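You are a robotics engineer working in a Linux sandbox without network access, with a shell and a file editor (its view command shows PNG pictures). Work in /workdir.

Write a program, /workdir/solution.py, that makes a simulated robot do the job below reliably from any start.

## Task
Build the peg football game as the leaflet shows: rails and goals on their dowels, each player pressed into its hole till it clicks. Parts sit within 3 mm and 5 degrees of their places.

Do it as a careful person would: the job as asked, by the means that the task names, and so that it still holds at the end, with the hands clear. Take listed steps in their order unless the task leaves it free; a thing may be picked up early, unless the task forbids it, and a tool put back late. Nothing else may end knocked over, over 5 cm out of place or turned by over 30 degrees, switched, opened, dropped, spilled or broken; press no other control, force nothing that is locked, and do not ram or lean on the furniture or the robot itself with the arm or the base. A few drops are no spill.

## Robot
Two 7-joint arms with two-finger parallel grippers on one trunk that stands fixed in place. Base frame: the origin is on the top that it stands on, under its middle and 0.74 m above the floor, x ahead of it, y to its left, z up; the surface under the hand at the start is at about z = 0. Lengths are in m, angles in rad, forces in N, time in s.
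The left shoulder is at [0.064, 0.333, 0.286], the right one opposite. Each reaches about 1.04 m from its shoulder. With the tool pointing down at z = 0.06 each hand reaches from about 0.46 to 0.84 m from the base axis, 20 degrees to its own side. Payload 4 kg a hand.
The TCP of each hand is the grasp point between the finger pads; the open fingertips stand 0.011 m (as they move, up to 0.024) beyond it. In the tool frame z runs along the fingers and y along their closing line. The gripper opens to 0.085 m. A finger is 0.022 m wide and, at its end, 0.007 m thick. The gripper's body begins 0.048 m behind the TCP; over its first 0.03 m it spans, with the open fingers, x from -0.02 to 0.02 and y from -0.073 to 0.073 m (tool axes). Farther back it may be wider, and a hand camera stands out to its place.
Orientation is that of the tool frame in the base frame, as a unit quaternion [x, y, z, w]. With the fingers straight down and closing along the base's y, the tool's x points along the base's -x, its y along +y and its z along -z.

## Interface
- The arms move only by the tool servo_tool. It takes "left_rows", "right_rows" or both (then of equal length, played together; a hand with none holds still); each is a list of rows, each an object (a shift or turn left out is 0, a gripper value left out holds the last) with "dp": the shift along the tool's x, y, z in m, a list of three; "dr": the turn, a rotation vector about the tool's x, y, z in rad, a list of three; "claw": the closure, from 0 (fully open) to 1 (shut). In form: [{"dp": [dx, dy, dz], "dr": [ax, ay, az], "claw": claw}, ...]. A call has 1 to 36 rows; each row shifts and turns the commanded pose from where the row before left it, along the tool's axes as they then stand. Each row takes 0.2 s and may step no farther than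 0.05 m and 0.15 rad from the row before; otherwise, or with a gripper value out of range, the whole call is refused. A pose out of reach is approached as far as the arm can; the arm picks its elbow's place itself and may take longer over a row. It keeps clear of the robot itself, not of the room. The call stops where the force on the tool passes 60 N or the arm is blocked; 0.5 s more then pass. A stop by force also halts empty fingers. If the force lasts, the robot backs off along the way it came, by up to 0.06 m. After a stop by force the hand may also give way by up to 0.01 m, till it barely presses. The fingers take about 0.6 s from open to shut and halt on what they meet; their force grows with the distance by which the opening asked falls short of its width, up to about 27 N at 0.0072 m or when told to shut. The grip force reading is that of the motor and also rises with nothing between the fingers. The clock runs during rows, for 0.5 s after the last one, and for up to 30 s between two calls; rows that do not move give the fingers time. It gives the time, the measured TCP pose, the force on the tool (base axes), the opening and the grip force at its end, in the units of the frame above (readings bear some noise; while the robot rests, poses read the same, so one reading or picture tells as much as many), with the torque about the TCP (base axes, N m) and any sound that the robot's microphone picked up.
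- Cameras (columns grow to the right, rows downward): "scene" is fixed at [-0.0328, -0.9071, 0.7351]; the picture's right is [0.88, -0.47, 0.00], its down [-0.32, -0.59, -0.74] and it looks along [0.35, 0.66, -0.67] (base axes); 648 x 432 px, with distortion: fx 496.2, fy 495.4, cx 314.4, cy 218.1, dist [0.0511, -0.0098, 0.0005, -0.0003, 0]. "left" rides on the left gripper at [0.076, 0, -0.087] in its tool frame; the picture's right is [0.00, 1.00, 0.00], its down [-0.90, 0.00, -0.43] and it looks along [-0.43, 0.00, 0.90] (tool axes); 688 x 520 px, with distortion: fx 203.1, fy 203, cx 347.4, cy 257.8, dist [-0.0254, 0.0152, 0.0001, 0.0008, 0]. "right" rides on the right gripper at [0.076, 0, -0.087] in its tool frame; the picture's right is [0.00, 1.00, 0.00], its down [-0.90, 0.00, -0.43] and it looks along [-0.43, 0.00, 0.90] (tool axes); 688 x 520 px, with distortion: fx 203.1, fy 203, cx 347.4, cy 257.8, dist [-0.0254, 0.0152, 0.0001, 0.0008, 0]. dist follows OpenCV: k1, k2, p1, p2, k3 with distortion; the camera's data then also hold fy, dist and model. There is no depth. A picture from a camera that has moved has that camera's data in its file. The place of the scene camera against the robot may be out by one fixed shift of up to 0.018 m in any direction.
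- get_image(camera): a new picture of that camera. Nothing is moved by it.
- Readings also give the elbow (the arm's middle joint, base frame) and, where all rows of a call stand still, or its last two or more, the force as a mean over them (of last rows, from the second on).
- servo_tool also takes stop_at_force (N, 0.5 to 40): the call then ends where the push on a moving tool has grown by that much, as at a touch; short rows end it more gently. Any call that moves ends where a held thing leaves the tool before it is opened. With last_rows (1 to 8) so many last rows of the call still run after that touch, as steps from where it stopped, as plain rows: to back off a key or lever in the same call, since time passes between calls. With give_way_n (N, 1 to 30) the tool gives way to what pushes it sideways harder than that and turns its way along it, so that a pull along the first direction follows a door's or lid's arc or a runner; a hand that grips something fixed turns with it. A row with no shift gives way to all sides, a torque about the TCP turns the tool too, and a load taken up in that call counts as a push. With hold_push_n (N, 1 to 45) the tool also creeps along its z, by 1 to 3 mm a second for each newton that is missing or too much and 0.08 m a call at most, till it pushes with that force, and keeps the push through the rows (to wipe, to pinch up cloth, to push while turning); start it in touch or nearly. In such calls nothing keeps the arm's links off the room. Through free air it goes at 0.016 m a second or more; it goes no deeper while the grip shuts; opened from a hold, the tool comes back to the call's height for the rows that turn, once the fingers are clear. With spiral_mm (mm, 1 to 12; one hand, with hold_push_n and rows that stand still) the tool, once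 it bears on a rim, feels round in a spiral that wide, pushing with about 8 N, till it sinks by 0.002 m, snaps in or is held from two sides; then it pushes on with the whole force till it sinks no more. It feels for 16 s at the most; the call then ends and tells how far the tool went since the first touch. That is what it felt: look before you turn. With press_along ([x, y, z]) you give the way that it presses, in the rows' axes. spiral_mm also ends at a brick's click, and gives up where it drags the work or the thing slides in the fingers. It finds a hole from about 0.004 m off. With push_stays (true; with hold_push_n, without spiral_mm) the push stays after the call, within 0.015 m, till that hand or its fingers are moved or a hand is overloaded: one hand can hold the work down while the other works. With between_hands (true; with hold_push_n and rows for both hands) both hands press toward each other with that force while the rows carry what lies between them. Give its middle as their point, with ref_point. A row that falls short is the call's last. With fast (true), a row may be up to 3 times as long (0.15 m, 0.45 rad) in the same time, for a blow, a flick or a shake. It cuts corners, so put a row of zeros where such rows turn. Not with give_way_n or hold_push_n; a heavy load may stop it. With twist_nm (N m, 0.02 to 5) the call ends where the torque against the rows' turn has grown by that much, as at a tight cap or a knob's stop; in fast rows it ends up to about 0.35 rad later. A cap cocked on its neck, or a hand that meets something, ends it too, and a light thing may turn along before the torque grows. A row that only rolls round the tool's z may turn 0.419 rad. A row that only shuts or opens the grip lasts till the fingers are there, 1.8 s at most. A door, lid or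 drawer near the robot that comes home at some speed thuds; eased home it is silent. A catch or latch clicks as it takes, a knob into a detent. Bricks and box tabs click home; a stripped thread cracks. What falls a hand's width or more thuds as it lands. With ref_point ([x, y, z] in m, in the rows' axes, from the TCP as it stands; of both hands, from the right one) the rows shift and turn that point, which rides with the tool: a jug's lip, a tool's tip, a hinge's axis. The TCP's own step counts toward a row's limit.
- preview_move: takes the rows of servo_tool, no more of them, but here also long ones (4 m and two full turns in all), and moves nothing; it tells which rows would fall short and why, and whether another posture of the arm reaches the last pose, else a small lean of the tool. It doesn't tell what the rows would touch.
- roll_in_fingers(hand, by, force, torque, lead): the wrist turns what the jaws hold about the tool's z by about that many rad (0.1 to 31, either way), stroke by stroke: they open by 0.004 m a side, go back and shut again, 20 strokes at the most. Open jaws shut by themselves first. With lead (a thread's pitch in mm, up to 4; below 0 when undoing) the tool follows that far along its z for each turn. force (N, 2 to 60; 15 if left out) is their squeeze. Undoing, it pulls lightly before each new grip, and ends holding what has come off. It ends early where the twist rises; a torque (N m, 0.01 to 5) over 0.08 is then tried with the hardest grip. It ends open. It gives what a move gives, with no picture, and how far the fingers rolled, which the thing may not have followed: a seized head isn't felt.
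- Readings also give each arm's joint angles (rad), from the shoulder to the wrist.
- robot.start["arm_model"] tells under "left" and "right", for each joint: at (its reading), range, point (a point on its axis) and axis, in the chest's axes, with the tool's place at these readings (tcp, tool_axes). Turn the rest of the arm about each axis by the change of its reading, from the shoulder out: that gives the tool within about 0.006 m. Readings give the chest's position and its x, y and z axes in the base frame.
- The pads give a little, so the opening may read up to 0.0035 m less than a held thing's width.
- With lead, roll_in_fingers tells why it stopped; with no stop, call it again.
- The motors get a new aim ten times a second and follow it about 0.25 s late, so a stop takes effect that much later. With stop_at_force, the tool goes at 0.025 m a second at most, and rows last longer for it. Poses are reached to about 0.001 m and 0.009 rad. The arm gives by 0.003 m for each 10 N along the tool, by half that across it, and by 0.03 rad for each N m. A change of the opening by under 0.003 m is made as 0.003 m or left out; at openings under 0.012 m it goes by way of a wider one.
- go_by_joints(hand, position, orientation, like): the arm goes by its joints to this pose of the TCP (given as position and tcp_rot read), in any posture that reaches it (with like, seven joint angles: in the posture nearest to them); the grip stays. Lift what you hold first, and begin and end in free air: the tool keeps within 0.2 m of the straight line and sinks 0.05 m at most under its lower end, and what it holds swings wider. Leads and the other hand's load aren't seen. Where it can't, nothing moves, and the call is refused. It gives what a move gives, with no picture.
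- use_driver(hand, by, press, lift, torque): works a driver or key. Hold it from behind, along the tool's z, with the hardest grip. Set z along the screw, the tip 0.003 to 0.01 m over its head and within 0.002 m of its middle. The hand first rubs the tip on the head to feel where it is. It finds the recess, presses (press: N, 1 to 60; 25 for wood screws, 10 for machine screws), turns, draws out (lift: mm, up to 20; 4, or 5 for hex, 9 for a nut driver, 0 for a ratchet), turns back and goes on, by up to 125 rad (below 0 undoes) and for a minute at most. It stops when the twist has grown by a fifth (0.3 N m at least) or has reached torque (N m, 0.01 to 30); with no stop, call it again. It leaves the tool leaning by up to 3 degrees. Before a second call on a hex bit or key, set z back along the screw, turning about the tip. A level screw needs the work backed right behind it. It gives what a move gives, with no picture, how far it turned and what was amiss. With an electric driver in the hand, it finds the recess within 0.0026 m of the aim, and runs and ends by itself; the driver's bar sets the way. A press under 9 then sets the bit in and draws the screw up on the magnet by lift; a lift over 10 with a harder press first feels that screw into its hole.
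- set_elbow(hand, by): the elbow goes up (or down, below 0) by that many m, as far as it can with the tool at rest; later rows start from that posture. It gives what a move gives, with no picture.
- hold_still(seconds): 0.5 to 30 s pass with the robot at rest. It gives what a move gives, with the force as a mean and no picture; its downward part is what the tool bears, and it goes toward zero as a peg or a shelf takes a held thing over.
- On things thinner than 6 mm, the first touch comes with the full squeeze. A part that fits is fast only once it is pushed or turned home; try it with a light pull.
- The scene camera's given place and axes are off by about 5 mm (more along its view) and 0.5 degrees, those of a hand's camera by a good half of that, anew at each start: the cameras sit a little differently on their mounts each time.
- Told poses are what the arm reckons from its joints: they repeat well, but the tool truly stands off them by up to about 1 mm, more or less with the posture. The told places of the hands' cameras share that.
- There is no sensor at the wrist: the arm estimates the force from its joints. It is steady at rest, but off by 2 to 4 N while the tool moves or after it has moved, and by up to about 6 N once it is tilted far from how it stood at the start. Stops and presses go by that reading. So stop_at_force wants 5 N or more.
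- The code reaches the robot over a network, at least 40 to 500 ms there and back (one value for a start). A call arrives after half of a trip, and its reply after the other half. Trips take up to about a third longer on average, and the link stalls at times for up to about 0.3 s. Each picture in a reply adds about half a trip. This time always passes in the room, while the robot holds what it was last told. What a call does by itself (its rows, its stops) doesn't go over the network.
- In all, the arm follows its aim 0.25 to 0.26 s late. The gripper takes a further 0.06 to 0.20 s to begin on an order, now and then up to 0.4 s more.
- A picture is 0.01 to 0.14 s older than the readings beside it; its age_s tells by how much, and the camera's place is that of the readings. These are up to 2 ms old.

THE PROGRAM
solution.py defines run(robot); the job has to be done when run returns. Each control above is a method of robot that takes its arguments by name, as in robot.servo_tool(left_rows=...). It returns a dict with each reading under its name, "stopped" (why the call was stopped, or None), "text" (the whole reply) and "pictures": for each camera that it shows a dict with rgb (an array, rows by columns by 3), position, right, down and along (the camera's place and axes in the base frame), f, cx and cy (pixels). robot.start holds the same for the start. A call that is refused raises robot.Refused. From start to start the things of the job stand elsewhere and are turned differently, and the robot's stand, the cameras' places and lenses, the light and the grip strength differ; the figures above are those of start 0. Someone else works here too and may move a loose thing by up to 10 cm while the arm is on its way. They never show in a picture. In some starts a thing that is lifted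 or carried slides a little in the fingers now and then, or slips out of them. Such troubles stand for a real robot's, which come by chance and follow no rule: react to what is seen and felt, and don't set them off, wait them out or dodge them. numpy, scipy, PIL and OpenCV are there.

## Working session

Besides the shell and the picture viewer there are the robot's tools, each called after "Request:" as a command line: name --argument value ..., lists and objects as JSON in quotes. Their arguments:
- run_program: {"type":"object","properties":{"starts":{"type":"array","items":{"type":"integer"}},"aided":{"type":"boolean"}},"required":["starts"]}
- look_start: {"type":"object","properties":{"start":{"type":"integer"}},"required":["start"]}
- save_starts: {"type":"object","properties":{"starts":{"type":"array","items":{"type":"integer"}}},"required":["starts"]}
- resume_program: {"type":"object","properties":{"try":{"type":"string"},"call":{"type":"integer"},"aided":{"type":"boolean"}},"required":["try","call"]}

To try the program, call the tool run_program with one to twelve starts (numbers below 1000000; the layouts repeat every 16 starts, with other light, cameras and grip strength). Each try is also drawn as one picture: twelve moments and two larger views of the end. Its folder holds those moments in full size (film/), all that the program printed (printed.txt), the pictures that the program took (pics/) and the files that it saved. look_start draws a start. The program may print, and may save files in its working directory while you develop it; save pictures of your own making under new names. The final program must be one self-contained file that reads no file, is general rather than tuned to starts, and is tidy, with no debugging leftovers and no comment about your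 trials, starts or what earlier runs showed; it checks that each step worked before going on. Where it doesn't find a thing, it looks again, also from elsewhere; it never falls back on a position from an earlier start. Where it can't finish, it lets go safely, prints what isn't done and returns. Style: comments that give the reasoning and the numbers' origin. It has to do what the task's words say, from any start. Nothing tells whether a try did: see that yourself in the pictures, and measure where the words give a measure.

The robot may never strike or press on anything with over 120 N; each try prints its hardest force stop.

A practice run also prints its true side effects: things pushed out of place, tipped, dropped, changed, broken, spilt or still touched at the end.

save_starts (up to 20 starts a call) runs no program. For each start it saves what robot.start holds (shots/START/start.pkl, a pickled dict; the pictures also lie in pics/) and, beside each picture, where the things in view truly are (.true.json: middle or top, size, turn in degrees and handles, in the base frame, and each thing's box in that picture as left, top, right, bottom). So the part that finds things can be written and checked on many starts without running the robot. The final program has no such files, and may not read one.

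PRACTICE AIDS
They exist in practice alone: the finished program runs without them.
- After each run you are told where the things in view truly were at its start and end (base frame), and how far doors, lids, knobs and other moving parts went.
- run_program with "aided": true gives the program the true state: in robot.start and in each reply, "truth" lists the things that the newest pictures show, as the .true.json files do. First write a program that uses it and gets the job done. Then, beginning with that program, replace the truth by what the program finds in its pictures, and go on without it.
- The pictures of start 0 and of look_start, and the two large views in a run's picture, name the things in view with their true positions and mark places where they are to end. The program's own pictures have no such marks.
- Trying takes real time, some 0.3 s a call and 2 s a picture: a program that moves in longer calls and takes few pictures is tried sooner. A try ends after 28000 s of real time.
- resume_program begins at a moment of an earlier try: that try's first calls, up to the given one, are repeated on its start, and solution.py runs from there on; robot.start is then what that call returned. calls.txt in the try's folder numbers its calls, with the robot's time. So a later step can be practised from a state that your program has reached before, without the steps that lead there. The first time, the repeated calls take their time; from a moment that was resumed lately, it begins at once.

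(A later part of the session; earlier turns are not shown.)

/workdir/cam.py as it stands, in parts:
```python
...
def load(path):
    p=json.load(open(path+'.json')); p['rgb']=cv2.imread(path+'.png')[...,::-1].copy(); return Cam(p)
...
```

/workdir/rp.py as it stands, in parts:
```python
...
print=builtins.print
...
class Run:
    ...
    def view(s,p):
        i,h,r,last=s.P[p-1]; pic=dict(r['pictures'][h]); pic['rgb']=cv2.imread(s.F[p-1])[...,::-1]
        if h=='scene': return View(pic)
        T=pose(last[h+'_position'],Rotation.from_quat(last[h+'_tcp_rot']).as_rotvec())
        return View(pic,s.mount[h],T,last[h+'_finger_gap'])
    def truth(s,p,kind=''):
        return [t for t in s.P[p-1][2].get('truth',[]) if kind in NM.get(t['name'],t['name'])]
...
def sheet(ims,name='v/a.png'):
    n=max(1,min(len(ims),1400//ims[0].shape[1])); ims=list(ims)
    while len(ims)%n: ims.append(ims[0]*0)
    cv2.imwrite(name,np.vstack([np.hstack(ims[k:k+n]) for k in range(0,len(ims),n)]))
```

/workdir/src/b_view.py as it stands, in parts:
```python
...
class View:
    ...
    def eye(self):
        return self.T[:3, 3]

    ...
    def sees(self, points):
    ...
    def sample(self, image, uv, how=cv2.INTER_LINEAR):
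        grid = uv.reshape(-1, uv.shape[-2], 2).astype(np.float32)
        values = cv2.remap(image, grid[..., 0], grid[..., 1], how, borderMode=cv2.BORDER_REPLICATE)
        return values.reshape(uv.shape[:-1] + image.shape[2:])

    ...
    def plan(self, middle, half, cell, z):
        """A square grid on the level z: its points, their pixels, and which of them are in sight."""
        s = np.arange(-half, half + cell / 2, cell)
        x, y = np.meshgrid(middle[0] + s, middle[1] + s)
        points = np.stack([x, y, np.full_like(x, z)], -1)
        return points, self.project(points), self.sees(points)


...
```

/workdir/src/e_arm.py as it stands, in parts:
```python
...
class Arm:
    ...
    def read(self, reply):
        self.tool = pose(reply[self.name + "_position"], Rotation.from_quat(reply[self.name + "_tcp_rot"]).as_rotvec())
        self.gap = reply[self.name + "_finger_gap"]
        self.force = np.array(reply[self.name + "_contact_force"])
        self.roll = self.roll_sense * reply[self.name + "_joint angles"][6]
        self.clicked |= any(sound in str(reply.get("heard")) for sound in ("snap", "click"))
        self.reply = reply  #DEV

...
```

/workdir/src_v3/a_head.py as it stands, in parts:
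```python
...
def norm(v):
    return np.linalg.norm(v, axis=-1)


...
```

```bash
cd /workdir && cat src/h_job.py src/z_dev.py; cat build.py; cat x3.py
```

```text
# ------------------------------------------------------------------------------------------------
# The job
# ------------------------------------------------------------------------------------------------
ATTEMPTS = 6
TOLERANCE = 3 * MM                              # from the task


class Builder:
    def __init__(self, robot):
        self.robot = robot
        self.arms = [Arm(robot, "right"), Arm(robot, "left")]
        self.arm = None                         # the one at work; the other is parked
        self.scene = Scene()
        self.load = None                        # the part in the hand
        self.lead = None                        # where a part went missing
        self.board_lost = True
        self.first_views = [arm.view_of(robot.start["pictures"][arm.name]) for arm in self.arms]

    # ---- looking ----

    def use(self, arm):
        if arm is not self.arm:
            for other in self.arms:
                if other is not arm:
                    other.park()
            self.arm = arm

    def sweep(self):
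        """Pictures of the whole table, from three directions about each shoulder."""
        for arm in sorted(self.arms, key=lambda a: a is not self.arm):
            for azimuth in np.array([0.0, -0.75, 0.75]) * np.sign(arm.shoulder[1]):
                self.use(arm)
                spot = arm.shoulder + (0.26 * np.cos(azimuth), 0.26 * np.sin(azimuth), -0.07)
                arm.travel(hand_at(spot, azimuth), gap=FULL_GAP)
                yield arm.look()

    def overviews(self, spot):
        """Pictures from 0.19 m over a spot, which then lies amid what the open fingers leave in
        sight, with a whole side rail around it. Up to three, from headings far apart."""
        headings, room = np.radians(np.arange(0, 360, 20)), self.scene.room()

        def options(arm):
            out = (spot - arm.shoulder) * (1, 1, 0)
            middle = (arm.shoulder + unit(out) * np.clip(norm(out), 0.22, 0.6)) * (1, 1, 0) + 0.19 * UP
            tools = np.array([hand_at(middle, heading) for heading in headings])
            costs = pose_costs(arm, room, tools, FULL_GAP) + 20 * norm((middle - spot)[:2])
            return np.median(costs) + 0.7 * (arm is not self.arm), arm, tools, costs

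        _, arm, tools, costs = min(map(options, self.arms), key=lambda option: option[0])
        self.calibrate(arm)
        costs += 0.1 * np.abs(wrap(headings - yaw_of(arm.tool @ DOWN)))
        taken = []
        for i in np.argsort(costs):
            if costs[i] < IMPOSSIBLE and all(abs(wrap(headings[i] - h)) > 1.6 for h in taken) and arm.can_follow([tools[i]]):
                taken.append(headings[i])
                arm.travel(tools[i], gap=FULL_GAP)
                yield arm.look()

    def find_the_board(self):
        """In the first pictures, or later where it was; then all over the table."""
        near = self.first_views[::-1] if self.scene.board is None else self.overviews(self.scene.board[:3, 3])
        for view in itertools.chain(near, self.sweep()):
            board = find_board(view, BOARD_TOP)
            if board is not None:
                self.scene.board, self.board_lost = board, False
                return
        raise Trouble("the board is not to be seen")

    def board_in(self, view):
        """Measures the board anew; someone may have moved it."""
        board = fit_board(view, self.scene.board)
        if board is None and not self.load:
            board = find_board(view, BOARD_TOP)
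        if board is None:
            self.board_lost = True
            raise Trouble("the board is not where it was")
        self.scene.board = board
        return board

    def calibrate(self, arm):
        """Before an arm's first work: pictures of the board from three headings tell the camera's
        sideways place on the hand; two heights and the board's known level tell the rest."""
        self.use(arm)
        if arm.calibrated or self.board_lost:
            return
        views, boards = [], []
        middle = self.scene.board[:3, 3]
        out = unit((middle - arm.shoulder) * (1, 1, 0))
        azimuth = np.arctan2(out[1], out[0])
        for turn, along, height in ((1.6, 0.03, 0.15), (0, -0.03, 0.19), (0, 0, 0.1), (-1.6, 0.03, 0.15)):
            spot = middle + along * out + height * UP
            arm.travel(arm.raised(hand_at(spot, azimuth + turn), 0), gap=FULL_GAP)
            views.append(arm.look())
            boards.append(self.board_in(views[-1]))
        mount, board, miss = calibrate(views, boards)
        if miss > 0.8:
            raise Trouble("the board moved while it was measured")
        arm.mount, arm.calibrated, self.scene.board = mount, True, board

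    def leads(self, kin):
        """Spots at which parts of these kinds may be: where one went missing, where they were laid
        out, and where the first pictures or new ones of the whole table seem to show some."""
        if self.lead is not None:
            spot, self.lead = self.lead, None
            yield spot
        homes = [T[:3, 3] for shape, T in self.scene.homes if shape in kin]
        if homes:
            yield np.mean(homes, 0)
        for view in itertools.chain(self.first_views, self.sweep()):
            spots = [T[:3, 3] for shape in kin if self.scene.missing(shape) for T in sightings(view, shape)]
            spots = [spot for spot in spots if not over_board(self.scene.board, spot, 0.01)]
            if spots:
                yield np.median(spots, 0)

    def look_for(self, shape):
        """Looks until the loose parts of a kind are all known, and if it can, those that lie among them."""
        scene = self.scene
        kin = [other for other in SHAPES.values() if other.sort == shape.sort]
        if not scene.missing(shape) and self.lead is None:
            return
        for spot in self.leads(kin):
            views = []
            for view in self.overviews(spot):
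                views.append(view)
                if len(views) > 1:
                    scene.take_stock(views, kin)
                    if not any(map(scene.missing, kin)):
                        break
            if not scene.missing(shape):
                break

    def lose(self, part, why):
        """Forgets where a part is; the next search begins where it was."""
        self.scene.loose.remove(part)
        self.lead = part.T[:3, 3]
        raise Trouble(f"the {part.shape.name} {why}")

    # ---- taking a part ----

    def choose(self, place):
        """The hand, part and grip that best reach both the part and the place. Returns the part, with
        its grip and turned as it is to be taken, and its seat, turned as it is to be put in."""
        scene, options = self.scene, []
        rooms = {part: scene.room(part) for part in scene.parts(place.shape)}
        room = scene.room(place)
        for arm in self.arms:
            for grip in grips_for(place.shape):
                put_cost, seat = best_turn(arm, room, place.shape, scene.board @ place.seat, grip)
                for part in rooms if put_cost < IMPOSSIBLE else ():
                    take_cost, T = best_turn(arm, rooms[part], part.shape, part.T, grip)
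                    cost = grip.cost + put_cost + take_cost + 0.7 * (arm is not self.arm) + part.tries
                    if take_cost < IMPOSSIBLE:
                        options.append((cost, arm, grip, part, T, seat))
        for cost, arm, grip, part, T, seat in sorted(options, key=lambda option: option[0])[:12]:
            self.use(arm)
            if arm.can_follow([T @ grip.tool, seat @ grip.tool]):
                note("plan", place.name, arm.name, round(cost, 2), T[:3, 3] / MM, "grip", grip.tool[:3, 3] / MM, grip.opening, np.degrees(tilt_of(grip.tool @ DOWN)).round(), "headings", np.degrees([yaw_of(T @ grip.tool @ DOWN), yaw_of(seat @ grip.tool @ DOWN)]).round())  #DEV
                part.T, part.grip = T, grip
                return part, inv(scene.board) @ seat
        raise Trouble("no grip reaches both the part and its place" if rooms else "no such part is to be seen")

    def look_from_above(self, tool):
        """A pose for a picture before a grip, best with the camera right over the work: with the
        picture from the grip itself, that gives two directions about 35 degrees apart."""
        arm, (heading, _) = self.arm, heading_and_tilt(tool)
        level = flat(tool[0, 3], tool[1, 3], max(CARRY_LEVEL, tool[2, 3] + 0.07), heading)
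        shifts = ((-CAMERA_AHEAD, 0, 0), (-0.04, 0.06, 0), (-0.04, -0.06, 0), (0, 0.07, 0), (0, -0.07, 0), (0, 0, 0))
        poses = np.array([arm.raised(hand_at(apply(level, s), heading), 0) for s in shifts])
        costs = arm.strain(poses) + self.scene.room().crowding(poses, arm.gap) + 0.1 * np.arange(len(poses))
        costs += 15 * (poses[:, 2, 3] - CARRY_LEVEL) + 3 * ramp(norm(poses[:, :2, 3] - arm.shoulder[:2]), 0.2, 0.15)
        for i in np.argsort(costs):
            if arm.can_follow([poses[i]]):
                return poses[i]
        raise Trouble("no pose to look at it is in reach")

    def confirm(self, part):
        """Looks whether a part and its neighbours still stand where they were, and measures them anew."""
        view, before = self.arm.look(), part.T
        best = seek_near(view, part.shape, part.T)
        note("confirm", (best.T[:3, 3] - part.T[:3, 3]) / MM, round(best.share, 2), best.count)  #DEV
        # A rail that was pushed along itself still fits with its long edges, but not with its holes.
        if best.share < 0.6 or part.shape.sort == "rail" and not has_holes(view, part.shape, best.T):
            self.lose(part, "is not where it was")
        part.update(best.T, view)
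        if part.T[:3, 0] @ before[:3, 0] < 0:
            raise Trouble("the goal faces the other way")
        tool = part.T @ part.grip.tool
        for other in list(self.scene.loose):
            if other is not part and norm((balls_of(other.shape, other.T)[:, :2] - tool[:2, 3])).min() < 0.06:
                best = seek_near(view, other.shape, other.T)
                note("neighbour", other.shape.name, round(best.share, 2), best.count) if best.share < 0.6 else None  #DEV
                if best.share > 0.7:
                    other.update(best.T, view)
                elif best.share < 0.35 and best.count > 30 and part.tries == 1:
                    self.lose(other, "next to it is not where it was")
        if self.scene.room(part).crowding(tool[None], part.grip.opening)[0] > IMPOSSIBLE:
            raise Trouble(f"the {part.shape.name} has too little room for this grip")
        return view

    def take(self, part):
        """Grips a part and lifts it. Someone may move it at any time, so it is looked at from above,
        just over its top and between the fingers."""
        arm, shape, grip = self.arm, part.shape, part.grip
        turn = 0 if shape.sort == "player" else 0.02

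        def hover():
            return part.T @ pose((shape.height + 6 * MM) * UP) @ grip.tool

        arm.travel(self.look_from_above(part.T @ grip.tool), gap=grip.opening)
        views = [self.confirm(part)]
        arm.travel(hover(), level=0)
        views.append(self.confirm(part))
        if not part.faced:
            arm.travel(arm.raised(hand_at(part.T[:3, 3], yaw_of(hover() @ DOWN)), 0.09), level=0)
            self.confirm(part)
            arm.travel(hover(), level=0)
        # Two directions tell its height: it may stand on a tray or beside it.
        part.T = fit(views, shape, part.T, (0.002, 0.002, 0.002, 0, 0, turn), (2.5, 1.5)).T
        arm.settle(hover(), np.zeros((1, 3)), 1.2 * MM)
        if arm.play([part.T @ grip.tool], step=0.005, stop_at_force=8):
            self.lose(part, "cannot be reached: the fingers met something")
        view = arm.look()
        both = fit([views[0], view], shape, part.T, (0.002, 0.002, 0.001, 0, 0, turn), (2.5, 1.5))
        close = fit([view], shape, both.T, (0.001, 0.001, 0, 0, 0, turn / 2), (1.5,))
        note("both", (both.T[:3, 3] - part.T[:3, 3]) / MM, round(both.share, 2), round(close.share, 2), both.T[:3, 3] / MM, (close.T[:3, 3] - both.T[:3, 3]) / MM)  #DEV
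        if close.share < 0.6 or shape.sort == "rail" and not has_holes(view, shape, close.T):
            self.lose(part, "moved")
        part.T = close.T
        arm.settle(part.T @ grip.tool, np.zeros((1, 3)), 1.0 * MM)
        arm.set_gap(0)
        note("gripped", arm.gap / MM, arm.force, (inv(arm.tool) @ part.T)[:3, 3] / MM)  #DEV
        if abs(arm.gap - grip.width) > PADS_GIVE:
            arm.set_gap(grip.opening)
            self.lose(part, "is not between the fingers")
        # The closing fingers have centred the part and squared it to their pads.
        part.held = pose((inv(arm.tool) @ part.T)[:3, 3] * (1, 0, 1), turn_of(inv(grip.tool)))
        self.scene.loose.remove(part)
        self.load = part
        arm.rise(0.016, step=0.005)
        if shape.sort == "rail":
            # A drooping rail would sweep over the board, so its hold is checked before it is carried.
            arm.go([arm.raised(arm.aim, CARRY_LEVEL)])
            if not self.in_hand(arm.look()) and part.tries < 4:
                raise Trouble("the rail has sagged in the fingers")

    def in_hand(self, view):
        """Measures the held part in the tool's frame, and tells whether it is held well. It may have
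        slid down the pads, and turned between them. One camera can hardly tell a player's slide from
        a shift toward the fingers' far side, nor see a rail's height and pitch; so small changes
        count as shifts, large ones as slides, and a rail is left to level itself on the dowels."""
        arm, part = self.arm, self.load
        shape, T = part.shape, arm.tool @ part.held
        if arm.gap < part.grip.width - PADS_GIVE:
            raise Trouble(f"the {shape.name} slipped out of the fingers")
        if shape.sort == "rail":
            best = fit([view], shape, T, (0.2 * MM, 0.4 * MM, 3 * MM, 0, 0.03, 0.005), (2.5, 1.5))
            change = inv(T) @ best.T
            new = T @ flat(0, change[1, 3], 0, yaw_of(change))
            well = best.share > 0.5 and tilt_of(change) < 0.07
        else:
            pads = apply(inv(part.held), (0, 0, 0.012))
            poses = [T @ about(pads, pose(-slide * UP, (0, pitch, 0)))
                     for slide in steps(-1, 14, 1) * MM for pitch in np.radians(steps(-12, 12, 3))]
            best = seek([view], shape, poses, (0.4 * MM, 0.4 * MM, 3 * MM, 0.005, 0.03, 0.005))
            if abs(best.T[2, 3] - T[2, 3]) < 1.3 * MM:
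                level = shifted(best.T, (T[2, 3] - best.T[2, 3]) * UP)
                best = fit([view], shape, level, (MM, 0.4 * MM, 0.3 * MM, 0.005, 0.02, 0.005), (2, 1.5))
            new, well = best.T, best.share > 0.6
        change = inv(T) @ best.T  #DEV
        note("in hand", change[:3, 3] / MM, np.degrees(turn_of(change)), round(best.share, 2), best.count, arm.gap / MM, "" if well else "BAD")  #DEV
        if best.share > 0.6:
            part.held = inv(arm.tool) @ new
        return well

    def put_back(self):
        """Sets the held part down where it was taken from."""
        arm, part = self.arm, self.load
        tool = part.T @ inv(part.held)
        arm.travel(arm.raised(tool, CARRY_LEVEL))
        self.in_hand(arm.look())
        tool = part.T @ inv(part.held)
        arm.play([shifted(tool, 0.014 * UP), shifted(tool, -0.002 * UP)], step=0.004, stop_at_force=6)
        if part.shape.sort == "player" and arm.tool[2, 3] > tool[2, 3] + ENGAGE / 2:
            arm.feel_for_hole()
        arm.let_go(part.grip.opening)
        self.load = None
        self.scene.loose.append(part)

    # ---- putting it in ----

    def put(self, place, seat):
        """Feels the held part onto its dowels or into its hole, pushes it down and lets go."""
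        arm, part, shape = self.arm, self.load, place.shape
        player, side_rail = shape.sort == "player", shape.name == "side rail"

        def measure(shift=0.0):
            view = arm.look()
            self.in_hand(view)
            return self.board_in(view) @ seat @ flat(shift, 0, 0) @ inv(part.held)

        # An end rail sits only 2.5 mm behind its goal, so it comes down 5 mm farther out.
        out = 5 * MM * unit(self.scene.board[:3, :3] @ seat[:3, 3]) * (shape.name == "end rail")
        # A side rail meets the end rails' tops before its dowels.
        left = shape.height if side_rail else ENGAGE
        arm.travel(arm.raised(shifted(self.scene.board @ seat @ inv(part.held), out), CARRY_LEVEL))
        arm.lower(shifted(measure(), out + (left + 6 * MM) * UP))
        # It has just 0.5 mm of play at each end; if it catches there, it is tried a little along itself.
        shifts = iter(np.array([1.2, -1.2, 2.4, -2.4]) * MM if side_rail else ())
        shift, misses, arm.clicked = 0.0, 0, False
        while True:
            home = measure(shift)
            arm.settle(shifted(home, (left + 4 * MM) * UP), apply(part.held, shape.joints))
            arm.push_down(left + 8 * MM, 6, 1.5 * MM)
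            left = arm.tool[2, 3] - home[2, 3]
            note("stage 1", (arm.tool[:3, 3] - home[:3, 3]) / MM, arm.force, arm.clicked, arm.reply[arm.name + "_ft_torque"])  #DEV
            # A peg sticks as soon as its chamfer is in; the dowels are a sliding fit.
            if left < (ENGAGE - 1.4 * MM if player else 3 * MM):
                break
            further = next(shifts, None) if left > ENGAGE + MM else None
            shift, misses = (shift, misses + 1) if further is None else (further, misses)
            if misses >= 2 and further is None:
                arm.feel_for_hole()
                left = arm.tool[2, 3] - home[2, 3]
                note("after spiral", (arm.tool[:3, 3] - home[:3, 3]) / MM)  #DEV
                if left < (ENGAGE - 1.4 * MM if player else 7 * MM):
                    break
            if misses >= 4:
                raise Trouble(f"the {shape.name} does not go in")
            arm.rise(5 * MM)
        if player:
            arm.press_straight(home, 25, -1.5 * MM)      # the pads slip beyond about 20 N
        elif left > 1.5 * MM:
            arm.push_down(left + 6 * MM, 12)
            note("stage 2", (arm.tool[:3, 3] - home[:3, 3]) / MM, arm.force, arm.clicked)  #DEV
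        arm.let_go(part.grip.opening)
        self.load, place.filled = None, True
        place.done = place.clicked = player and arm.clicked

    def pressing_pose(self, place, spot):
        """The shut fingertips on a spot, with the hand that can get there. A leaning tool touches
        it with the tips' low edge."""
        options = [(heading, lean) for lean in LEANS for heading in np.radians(np.arange(0, 360, 15))]
        tools = [hand_at(spot, heading, lean)
                 @ pose((-np.sign(lean) * (FINGER_HALF - 0.5 * MM) * (abs(lean) > 0.2), 0, -tip_reach(0)))
                 for heading, lean in options]
        for arm in sorted(self.arms, key=lambda a: a is not self.arm):
            extra = [8 * lean ** 2 + 0.1 * abs(wrap(heading - yaw_of(arm.tool @ DOWN))) for heading, lean in options]
            costs = pose_costs(arm, self.scene.room(place), tools, 0) + extra
            for i in np.argsort(costs)[:60:4]:
                if costs[i] < IMPOSSIBLE:
                    self.use(arm)
                    if arm.can_follow([tools[i]]):
                        note("pressing pose", arm.name, np.degrees(options[i]), round(costs[i], 2))  #DEV
                        return tools[i]
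        raise Trouble("no hand reaches its top")

    def lean_of(self, place):
        """How far the head of a player that is not yet home stands beside its place."""
        view = self.arm.look()
        seat, leans = self.board_in(view) @ place.seat, np.radians(steps(-8, 8, 2))
        poses = [seat @ about(place.shape.joints[0], pose(z * UP, (a, b, 0)))
                 for z in steps(0, 10, 1) * MM for a in leans for b in leans]
        best = seek([view], place.shape, poses, (0.4 * MM, 0.4 * MM, 2 * MM, 0.04, 0.04, 0.005))
        note("seat", (inv(seat) @ best.T)[:3, 3] / MM, np.degrees(turn_of(inv(seat) @ best.T)), round(best.share, 2), best.count)  #DEV
        return (apply(best.T, place.shape.tops[0]) - apply(seat, place.shape.tops[0])) * (1, 1, 0) * (best.share > 0.6)

    def press(self, place, top):
        """Presses a part home with the shut fingertips, which take more force than the pads' friction.
        Returns how far its top then stands above where it should be."""
        loose_peg = place.shape.sort == "player" and not place.clicked
        # A player that leans is met where its head is, and drawn upright.
        off = self.lean_of(place) if loose_peg else np.zeros(3)
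        home = self.pressing_pose(place, apply(self.scene.board @ place.seat, top))
        arm = self.arm
        arm.go([arm.raised(arm.aim, 0.11)])
        arm.travel(shifted(home, off + 0.016 * UP), level=0.11, gap=0)
        arm.clicked = False
        if loose_peg:
            arm.settle(shifted(home, off + 0.012 * UP), np.zeros((1, 3)))
            arm.push_down(0.018, 6)
            arm.press_straight(pose(np.append(arm.tool[:2, 3] - off[:2], home[2, 3])), 45, -2 * TOLERANCE)
            place.clicked = arm.clicked
        else:
            arm.push_down(0.024, 15, 2 * MM)
        height = arm.tool[2, 3] - home[2, 3]
        note("pressed", (arm.tool[:3, 3] - home[:3, 3]) / MM, arm.force, arm.clicked)  #DEV
        arm.go([shifted(home, 0.02 * UP)])
        return height

    def secure(self, place):
        """Presses a part home and feels whether it sits. One that doesn't counts as loose again."""
        heights = [self.press(place, top) for top in place.shape.tops]
        player = place.shape.sort == "player"
        if min(heights) < -1.5 * TOLERANCE or max(heights) > TOLERANCE and not player:
            place.filled = place.clicked = False
            self.lead = apply(self.scene.board, place.seat[:3, 3])
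            raise Trouble("it does not sit on its place")
        if player and not place.clicked:
            raise Trouble("it has not clicked yet")
        place.done = True

    # ---- the whole ----

    def recover(self):
        """Brings the hand and the knowledge of the scene in order after a step that went wrong."""
        arm = self.arm
        if self.load and arm.gap < self.load.grip.width - PADS_GIVE:
            note("DROPPED", self.load.shape.name, arm.tool[:3, 3] / MM)  #DEV
            self.load, self.lead = None, apply(arm.tool, self.load.held[:3, 3])
        if self.load:
            arm.rise(0.016, step=0.005)
            self.put_back()
        if self.board_lost:
            self.find_the_board()

    def attempt(self, name, action, *arguments):
        """Runs an action from an orderly state; a trouble is printed and left to the next attempt."""
        try:
            self.recover()
            action(*arguments)
        except (Trouble, self.robot.Refused) as trouble:
            print(f"{name}: {trouble}")

    def fill(self, place):
        if not place.filled:
            self.look_for(place.shape)
            part, seat = self.choose(place)
            part.tries += 1
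            self.calibrate(self.arm)
            self.take(part)
            self.put(place, seat)
        if not place.done:
            self.secure(place)

    def build(self):
        """The leaflet's steps in their order. A place that keeps failing waits till the others of
        its step are filled; the next step begins only when this one is whole."""
        for step in self.scene.steps:
            for place in 2 * step:
                for _ in range(ATTEMPTS):
                    if not place.done:
                        self.attempt(place.name, self.fill, place)
            if not all(place.done for place in step):
                return False
        return True

    def inspect(self):
        """Looks over the whole game once more. A part that no picture bears out will be felt for."""
        doubtful = self.scene.places
        for view in self.overviews(self.scene.board[:3, 3]):
            board = self.board_in(view)
            fits = {place: fit([view], place.shape, board @ place.seat, (MM, MM, MM, 0, 0, 0.01)) for place in doubtful}
            note("inspect", *[f"{f.share:.2f}/{f.count}/{norm(f.T[:3, 3] - apply(board, p.seat[:3, 3])) / MM:.1f}" for p, f in fits.items()])  #DEV
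            doubtful = [place for place, best in fits.items() if best.share < 0.5 or best.count < 30
                        or norm(best.T[:3, 3] - apply(board, place.seat[:3, 3])) > 2 * MM]
            if not doubtful:
                break
        for place in doubtful:
            place.done = False

    def finish(self):
        """Puts back what the hand still holds, or else lowers it where it is; takes both hands away."""
        for _ in range(3):
            try:
                if self.load:
                    self.recover()
                for arm in self.arms:
                    arm.park()
                return
            except (Trouble, self.robot.Refused) as trouble:
                print(trouble)
                if self.load:
                    self.arm.push_down(self.arm.tool[2, 3], 6, 4 * MM)
                    self.arm.set_gap(self.load.grip.opening)
                    self.load = None


def run(robot):
    robot = Log(robot)  #DEV
    builder = Builder(robot)
    try:
        for shape in reversed(SHAPES.values()):
            builder.attempt(f"the {shape.name}s", builder.look_for, shape)
        if builder.build():
            builder.attempt("the last look", builder.inspect)
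            builder.build()
    finally:
        builder.finish()
        robot.save()  #DEV
    undone = [place.name for place in builder.scene.places if not place.done]
    print("Not done: " + "; ".join(undone) if undone else "The game is built.")


import pickle, time
np.set_printoptions(suppress=True, precision=2, linewidth=200)
CLOCK = [0, 0.0, 0]
trace = []
np.set_printoptions(legacy='1.25')


import io, builtins
NOTES = io.StringIO()


def note(*a):
    builtins.print(f"[{CLOCK[0]} {CLOCK[1]:.0f}s p{CLOCK[2]}]", *a, file=NOTES)


def print(*a):
    note("##", *a); builtins.print(f"[{CLOCK[0]}]", str(a[0])[:170])


class Log:
    def __init__(s, robot):
        s._r = robot; s.start = robot.start; s.Refused = robot.Refused; s.items = [('start', {}, s._strip(robot.start))]

    def _strip(s, r):
        r = dict(r); r['pictures'] = {c: {k: v for k, v in p.items() if k != 'rgb'} for c, p in r.get('pictures', {}).items()}
        return r

    def __getattr__(s, n):
        f = getattr(s._r, n)

        def g(**k):
            r = f(**k); s.items.append((n, k, s._strip(r))); CLOCK[0] += 1; CLOCK[1] = r.get('time_s', CLOCK[1]); CLOCK[2] += n == 'get_image'
            if r.get('heard') and r['heard'] != 'snap': note('HEARD', r['heard'])
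            return r
        return g

    def save(s):
        pickle.dump(s.items, open('log.pkl', 'wb'))
        open('notes.txt', 'w').write(NOTES.getvalue())
import glob,sys
final='final' in sys.argv
out=''
for f in sorted(glob.glob('src/*.py')):
    if final and 'z_dev' in f: continue
    for l in open(f):
        if final and l.rstrip().endswith('#DEV'): continue
        out+=l
open('solution.py','w').write(out); compile(out,'solution.py','exec'); print(len(out.splitlines()),'lines')
def experiment(b):
    rng=np.random.default_rng(int(abs(b.robot.start['pictures']['scene']['f'])*1000)%100000)
    for shape in reversed(SHAPES.values()):
        b.attempt("look", b.look_for, shape)
    sc=b.scene; P=sc.places; variant=rng.integers(2)
    drops={2,8,11,13,14,16,17}|({12} if variant else {15})
    order=list(range(18)) if variant else list(range(15))+[15,16,17]
    if variant: order=list(range(14))+[15,14,16,17]
    def drop(place):
        part,seat=b.choose(place); part.tries+=1; b.calibrate(b.arm); b.take(part); arm=b.arm
        end=shifted(sc.board@seat@inv(part.held),0.02*UP)
        way=arm.route(arm.aim,end,arm.roll)[0]
        u=rng.random()
        if u<0.2: way=[arm.raised(arm.aim,rng.uniform(0.06,0.125))]
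        elif u<0.85: way=way[:max(2,int(len(way)*rng.uniform(0.1,0.95)))]
        else: way=way[:-1]+[shifted(end,rng.uniform(0,0.06)*UP)]
        rows=rows_between(arm.aim,way)
        if len(way)>3 and u<0.85:
            arm.go(way[:-3]); rows=rows_between(arm.aim,way[-3:]); rows[1]['claw']=float(1-min(FULL_GAP,part.grip.width+0.02)/FULL_GAP)
            arm.read(b.robot.servo_tool(**{arm.name+'_rows':rows})); arm.aim=way[-1]
        else:
            arm.go(way); arm.set_gap(min(FULL_GAP,part.grip.width+0.02))
        b.load=None; spot=apply(arm.tool,part.held[:3,3]); arm.go([arm.raised(arm.aim,0.15)])
        ps=[]
        for v in b.overviews(spot): ps.append(CLOCK[2])
        note('CASE',repr((part.shape.name,ps,spot.round(3).tolist(),round(u,2),sc.board.round(4).tolist(),[i for i,p in enumerate(P) if p.filled],[(q.shape.name,q.T.round(4).tolist()) for q in sc.loose])))
    sc.missing=lambda shape:0
    for i in order:
        b.lead=None
        if i in drops: b.attempt('drop',drop,P[i])
        else: b.attempt('fill',b.fill,P[i])
    b.finish()
```

```bash
cd /workdir && cat rp.py cases.py t10.py exp.py ed.py; ls shots | head -30; python3 - <<'E'
import json,glob
for s in (0,1,2,3):
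    f=glob.glob(f'shots/{s}/pics/*scene*.true.json') or glob.glob(f'shots/{s}/**/*scene*.true.json',recursive=True)
    d=json.load(open(f[0]))
    for t in (d if isinstance(d,list) else d['things']):
        if 'player' not in t['name']: print(s,{k:v for k,v in t.items() if k!='box'})
E
```

```text
import glob,pickle,json,sys,re
exec(''.join(open(f).read() for f in sorted(glob.glob('src/[a-z]_*.py'))))
print=builtins.print
note=lambda *a:None
NM={'short end rail':'end rail','long side rail':'side rail'}
class Run:
    def __init__(s,run):
        s.d=d=(glob.glob(f'keep/{run}')+glob.glob(f'runs/{run}')+glob.glob(f'keep/{run}*')+glob.glob(f'runs/{run}*'))[0]; s.L=L=pickle.load(open(d+'/log.pkl','rb'))
        s.F=[f for f in sorted(glob.glob(d+'/pics/*.png'),key=lambda f:int(f.split('/')[-1].split('_')[0])) if not f.split('/')[-1].startswith('000_')]
        s.mounts=[(int(m[0]),pose(np.array(m[1].split(),float)*MM,np.radians(np.array(m[2].split(),float)))) for m in re.findall(r'\[(\d+) \d+s p\d+\] mount \[(.*?)\] \[(.*?)\]',open((glob.glob(d+'/notes.txt')+[d+'/printed.txt'])[0]).read())]
        s.P=[]; last=L[0][2]; s.mount={'left':np.eye(4),'right':np.eye(4)}
        for i,(n,k,r) in enumerate(L):
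            if 'right_position' in r: last=r
            if n=='get_image': s.P.append((i,k['camera'],r,last))
            for c,M in s.mounts:
                if c==i: s.mount[s.P[-1][1]]=M
    def view(s,p):
        i,h,r,last=s.P[p-1]; pic=dict(r['pictures'][h]); pic['rgb']=cv2.imread(s.F[p-1])[...,::-1]
        if h=='scene': return View(pic)
        T=pose(last[h+'_position'],Rotation.from_quat(last[h+'_tcp_rot']).as_rotvec())
        return View(pic,s.mount[h],T,last[h+'_finger_gap'])
    def truth(s,p,kind=''):
        return [t for t in s.P[p-1][2].get('truth',[]) if kind in NM.get(t['name'],t['name'])]
def draw(view,shape,T,half=40,scale=5,reach=1.5,at=None,label=''):
    pts,al=shape.contour(apply(inv(T),view.eye),T[2,:3]); pts,al=apply(T,pts),al@T[:3,:3].T
    c=np.round(view.project(T[:3,3]+0.015*UP) if at is None else at).astype(int)
    hx,hy=(half,half) if np.isscalar(half) else half
    im=cv2.getRectSubPix(view.rgb,(2*hx+1,2*hy+1),(float(c[0]),float(c[1]))); im=cv2.resize(np.clip(255*(im/255)**0.7,0,255).astype(np.uint8),None,fx=scale,fy=scale,interpolation=cv2.INTER_CUBIC)[...,::-1].copy()
    seen=view.sees(pts)
    if seen.any():
      good,uv,n=shape.measure(view,pts[seen],al[seen],reach); pr=view.project(pts[seen])
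      for p,u,g in zip(pr,uv,good):
        ok=g and norm(p-u)<0.9
        cv2.circle(im,tuple(np.round((p-c+(hx,hy)+0.5)*scale-0.5).astype(int).tolist()),1,(0,255,0) if ok else (255,0,255),-1)
    cv2.putText(im,label,(4,16),0,0.5,(0,255,255),1)
    return im
def sheet(ims,name='v/a.png'):
    n=max(1,min(len(ims),1400//ims[0].shape[1])); ims=list(ims)
    while len(ims)%n: ims.append(ims[0]*0)
    cv2.imwrite(name,np.vstack([np.hstack(ims[k:k+n]) for k in range(0,len(ims),n)]))
exec(open('rp.py').read())
import ast
def load_cases(pattern='016'):
    out=[]
    for d in sorted(glob.glob(f'keep/{pattern}*'),key=lambda d:int(d.split('start')[1])):
        R=Run(d[5:])
        for l in open(d+'/notes.txt'):
            if 'CASE' in l:
                name,ps,spot,u,board,filled,loose=ast.literal_eval(l.split('CASE ',1)[1].replace('np.float64',''))
                # truth: the thing of that name nearest to the hand when it was let go
                i=R.P[ps[0]-1][0] if ps else None
                cand=[t for p in ps for t in R.truth(p,name)]
                sc=Scene(); sc.board=np.array(board)
                for k in filled: sc.places[k].filled=True
                sc.loose=[Part(SHAPES[n],np.array(T)) for n,T in loose]
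                known=[apply(sc.board,p.seat[:3,3]) for p in sc.places if p.filled and p.shape.name==name]+[q.T[:3,3] for q in sc.loose if q.shape.name==name]
                cand=[t for t in cand if all(norm(np.array(t['centre'])[:2]-k[:2])>0.006 for k in known)]
                t=min(cand,key=lambda t:norm(np.array(t['centre'])[:2]-spot[:2])) if cand else None
                out.append(dict(R=R,run=d[5:],name=name,ps=ps,spot=np.array(spot),u=u,scene=sc,t=t,cand=cand))
    return out
if __name__=='__main__':
    C=load_cases()
    for k,c in enumerate(C):
        t=c['t']; print(k,c['run'][4:],c['name'],c['ps'],c['u'],t and (t['centre'],t['yaw'],t['tilt'],round(norm(np.array(t['centre'])[:2]-c['spot'][:2])*1000)))
exec(open('cases.py').read().split("if __name__")[0]); exec(open('ff.py').read())
import time
cv2.setNumThreads(1)
C=load_cases(); kind=sys.argv[1]; only=list(map(int,sys.argv[2:]))
MID={'player':11.5,'goal':20,'rail':10}
for k,c in enumerate(C):
    if kind in c['name'] and (not only or k in only):
        shape=SHAPES[c['name']]; V=[c['R'].view(p) for p in c['ps']]; t0=time.time()
        out=find_fallen(V,shape,c['scene'].balls())
        TT=[t for p in c['ps'] for t in c['R'].truth(p,c['name'])]
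        def d(f):
            m=apply(f.T,(0,0,MID[shape.sort]*MM)); t=min(TT,key=lambda t:norm(m-t['centre']),default=None)
            return (99,0,0) if t is None else (round(norm(m-t['centre'])/MM,1),t['tilt'],round(np.degrees(tilt_of(f.T))))
        s=f"{k} {c['name']} {time.time()-t0:.0f}s "
        if out:
            l,f,_=out[0]; s+=f"best like {l:.2f} share {f.share:.2f}/{f.count} err {d(f)} "+('' if c['t'] and norm(apply(f.T,(0,0,MID[shape.sort]*MM))-c['t']['centre'])<0.006 else 'OTHER ')
            bad=[(l,f) for l,f,_ in out if d(f)[0]>6]
            if bad: s+=f"| worst false {bad[0][0]:.2f} {bad[0][1].share:.2f}/{bad[0][1].count} {d(bad[0][1])}"
        print(s,flush=True)
"""python3 exp.py RUN file.py : solution.py = sources + experiment(b) with the arm model of that run"""
import sys,glob,pickle,subprocess
subprocess.run(['python3','build.py'])
d=(glob.glob(f'runs/{sys.argv[1]}')+glob.glob(f'runs/{sys.argv[1]}*'))[0]; L=pickle.load(open(d+'/log.pkl','rb'))
s=open('solution.py').read()+'\n'+open(sys.argv[2]).read()+f'''

def run(robot):
    robot = Log(robot)
    robot.start = dict(robot.start, arm_model={L[0][2]['arm_model']!r})
    robot.start["chest position"] = {L[0][2]['chest position']!r}
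    try:
        experiment(Builder(robot))
    finally:
        robot.save()
'''
open('solution.py','w').write(s); compile(s,'s','exec')
def sub(f,a,b):
    f='src/'+f; s=open(f).read(); assert s.count(a)==1,(f,s.count(a),a); open(f,'w').write(s.replace(a,b))
def cut(f,a,z,b):
    """replace from the start of a up to (not including) z; z None: to the end"""
    f='src/'+f; s=open(f).read(); assert s.count(a)==1,(f,s.count(a),a); i=s.index(a); j=len(s) if z is None else s.index(z,i+1); open(f,'w').write(s[:i]+b+s[j:])
0
1
10
11
12
13
14
15
2
3
4
5
6
7
8
9
0 {'name': 'football board', 'centre': [0.323, -0.206, 0.016], 'size': [0.33, 0.22, 0.032], 'yaw': 98.0, 'tilt': 0, 'foot_top_z': [0.0, 0.032]}
0 {'name': 'long side rail', 'centre': [0.33, 0.182, 0.014], 'size': [0.301, 0.014, 0.02], 'yaw': 0.0, 'tilt': 0, 'foot_top_z': [0.004, 0.024]}
0 {'name': 'short end rail', 'centre': [0.33, 0.085, 0.014], 'size': [0.22, 0.014, 0.02], 'yaw': 0.0, 'tilt': 0, 'foot_top_z': [0.004, 0.024]}
0 {'name': 'goal', 'centre': [0.377, -0.51, 0.024], 'size': [0.022, 0.092, 0.04], 'yaw': 0.0, 'tilt': 0, 'foot_top_z': [0.004, 0.044]}
0 {'name': 'long side rail', 'centre': [0.33, 0.134, 0.014], 'size': [0.301, 0.014, 0.02], 'yaw': 0.0, 'tilt': 0, 'foot_top_z': [0.004, 0.024]}
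0 {'name': 'short end rail', 'centre': [0.33, 0.033, 0.014], 'size': [0.22, 0.014, 0.02], 'yaw': 0.0, 'tilt': 0, 'foot_top_z': [0.004, 0.024]}
0 {'name': 'goal', 'centre': [0.437, -0.51, 0.024], 'size': [0.022, 0.092, 0.04], 'yaw': 0.0, 'tilt': 0, 'foot_top_z': [0.004, 0.044]}
1 {'name': 'football board', 'centre': [0.316, -0.202, 0.016], 'size': [0.33, 0.22, 0.032], 'yaw': -97.0, 'tilt': 0, 'foot_top_z': [0.0, 0.032]}
1 {'name': 'long side rail', 'centre': [0.33, 0.182, 0.014], 'size': [0.301, 0.014, 0.02], 'yaw': 0.0, 'tilt': 0, 'foot_top_z': [0.004, 0.024]}
1 {'name': 'short end rail', 'centre': [0.33, 0.085, 0.014], 'size': [0.22, 0.014, 0.02], 'yaw': 0.0, 'tilt': 0, 'foot_top_z': [0.004, 0.024]}
1 {'name': 'goal', 'centre': [0.377, -0.51, 0.024], 'size': [0.022, 0.092, 0.04], 'yaw': 0.0, 'tilt': 0, 'foot_top_z': [0.004, 0.044]}
1 {'name': 'long side rail', 'centre': [0.33, 0.134, 0.014], 'size': [0.301, 0.014, 0.02], 'yaw': 0.0, 'tilt': 0, 'foot_top_z': [0.004, 0.024]}
1 {'name': 'short end rail', 'centre': [0.33, 0.033, 0.014], 'size': [0.22, 0.014, 0.02], 'yaw': 0.0, 'tilt': 0, 'foot_top_z': [0.004, 0.024]}
1 {'name': 'goal', 'centre': [0.437, -0.51, 0.024], 'size': [0.022, 0.092, 0.04], 'yaw': 0.0, 'tilt': 0, 'foot_top_z': [0.004, 0.044]}
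2 {'name': 'football board', 'centre': [0.304, -0.194, 0.016], 'size': [0.33, 0.22, 0.032], 'yaw': -89.0, 'tilt': 0, 'foot_top_z': [0.0, 0.032]}
2 {'name': 'long side rail', 'centre': [0.312, 0.176, 0.014], 'size': [0.301, 0.014, 0.02], 'yaw': -2.0, 'tilt': 0, 'foot_top_z': [0.004, 0.024]}
2 {'name': 'short end rail', 'centre': [0.309, 0.08, 0.014], 'size': [0.22, 0.014, 0.02], 'yaw': -2.0, 'tilt': 0, 'foot_top_z': [0.004, 0.024]}
2 {'name': 'goal', 'centre': [0.375, -0.513, 0.024], 'size': [0.022, 0.092, 0.04], 'yaw': -1.0, 'tilt': 0, 'foot_top_z': [0.004, 0.044]}
2 {'name': 'long side rail', 'centre': [0.31, 0.128, 0.014], 'size': [0.301, 0.014, 0.02], 'yaw': -2.0, 'tilt': 0, 'foot_top_z': [0.004, 0.024]}
2 {'name': 'short end rail', 'centre': [0.307, 0.027, 0.014], 'size': [0.22, 0.014, 0.02], 'yaw': -2.0, 'tilt': 0, 'foot_top_z': [0.004, 0.024]}
2 {'name': 'goal', 'centre': [0.435, -0.513, 0.024], 'size': [0.022, 0.092, 0.04], 'yaw': -1.0, 'tilt': 0, 'foot_top_z': [0.004, 0.044]}
3 {'name': 'football board', 'centre': [0.283, -0.214, 0.016], 'size': [0.33, 0.22, 0.032], 'yaw': -87.0, 'tilt': 0, 'foot_top_z': [0.0, 0.032]}
3 {'name': 'long side rail', 'centre': [0.31, 0.174, 0.014], 'size': [0.301, 0.014, 0.02], 'yaw': 3.0, 'tilt': 0, 'foot_top_z': [0.004, 0.024]}
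3 {'name': 'short end rail', 'centre': [0.295, 0.058, 0.014], 'size': [0.22, 0.014, 0.02], 'yaw': 2.0, 'tilt': 0, 'foot_top_z': [0.004, 0.024]}
3 {'name': 'goal', 'centre': [0.377, -0.51, 0.024], 'size': [0.022, 0.092, 0.04], 'yaw': 0.0, 'tilt': 0, 'foot_top_z': [0.004, 0.044]}
3 {'name': 'long side rail', 'centre': [0.312, 0.126, 0.014], 'size': [0.301, 0.014, 0.02], 'yaw': 3.0, 'tilt': 0, 'foot_top_z': [0.004, 0.024]}
3 {'name': 'short end rail', 'centre': [0.317, 0.025, 0.014], 'size': [0.22, 0.014, 0.02], 'yaw': 3.0, 'tilt': 0, 'foot_top_z': [0.004, 0.024]}
3 {'name': 'goal', 'centre': [0.437, -0.51, 0.024], 'size': [0.022, 0.092, 0.04], 'yaw': 0.0, 'tilt': 0, 'foot_top_z': [0.004, 0.044]}
```

```bash
cd /workdir && cat > t11.py <<'E'
exec(open('cases.py').read().split("if __name__")[0])
import os
ims=[]
for d in sorted(glob.glob('keep/016*'),key=lambda d:int(d.split('start')[1]))[:6]:
    R=Run(d[5:])
    # picture with most players in truth, from high up
    best=max(range(1,25),key=lambda p:(sum(R.view(p).sees(np.array([t['centre']]))[0] for t in R.truth(p,'player')), -norm(R.view(p).eye[:2]-np.mean([t['centre'] for t in R.truth(p,'player')] or [[9,9,9]],0)[:2])))
    v=R.view(best); P=np.array([t['centre'] for t in R.truth(best,'player')]); print(d,best,len(P),P.mean(0),cv2.minAreaRect((P[:,:2]*1000).astype(np.float32)))
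    pts,uv,seen=v.plan(P.mean(0),0.115,0.0005,0.015)
    im=v.sample(v.rgb,uv,cv2.INTER_CUBIC)[::-1,:,::-1].clip(0,255).astype(np.uint8).copy()
    for k in range(0,461,20): cv2.line(im,(k+10,0),(k+10,6),(0,255,255)); cv2.line(im,(0,k+10),(6,k+10),(0,255,255))
    ims.append(im)
sheet(ims)
E
python3 t11.py
```

```text
keep/016_start0 9 9 [ 0.26 -0.51  0.03] ((260.0, -509.99993896484375), (109.99998474121094, 155.99996948242188), -0.0)
keep/016_start1 9 9 [ 0.26 -0.51  0.03] ((260.0, -509.99993896484375), (109.99998474121094, 155.99996948242188), -0.0)
keep/016_start2 14 9 [ 0.26 -0.51  0.03] ((257.5025329589844, -511.2404479980469), (156.48313903808594, 110.50450134277344), 89.44908905029297)
keep/016_start3 11 9 [ 0.26 -0.51  0.03] ((260.0, -509.99993896484375), (109.99998474121094, 155.99996948242188), -0.0)
keep/016_start4 9 9 [ 0.26 -0.51  0.03] ((260.0, -509.99993896484375), (109.99998474121094, 155.99996948242188), -0.0)
keep/016_start5 11 9 [ 0.26 -0.5   0.03] ((260.0, -495.49993896484375), (109.99998474121094, 156.99996948242188), 0.0)
```

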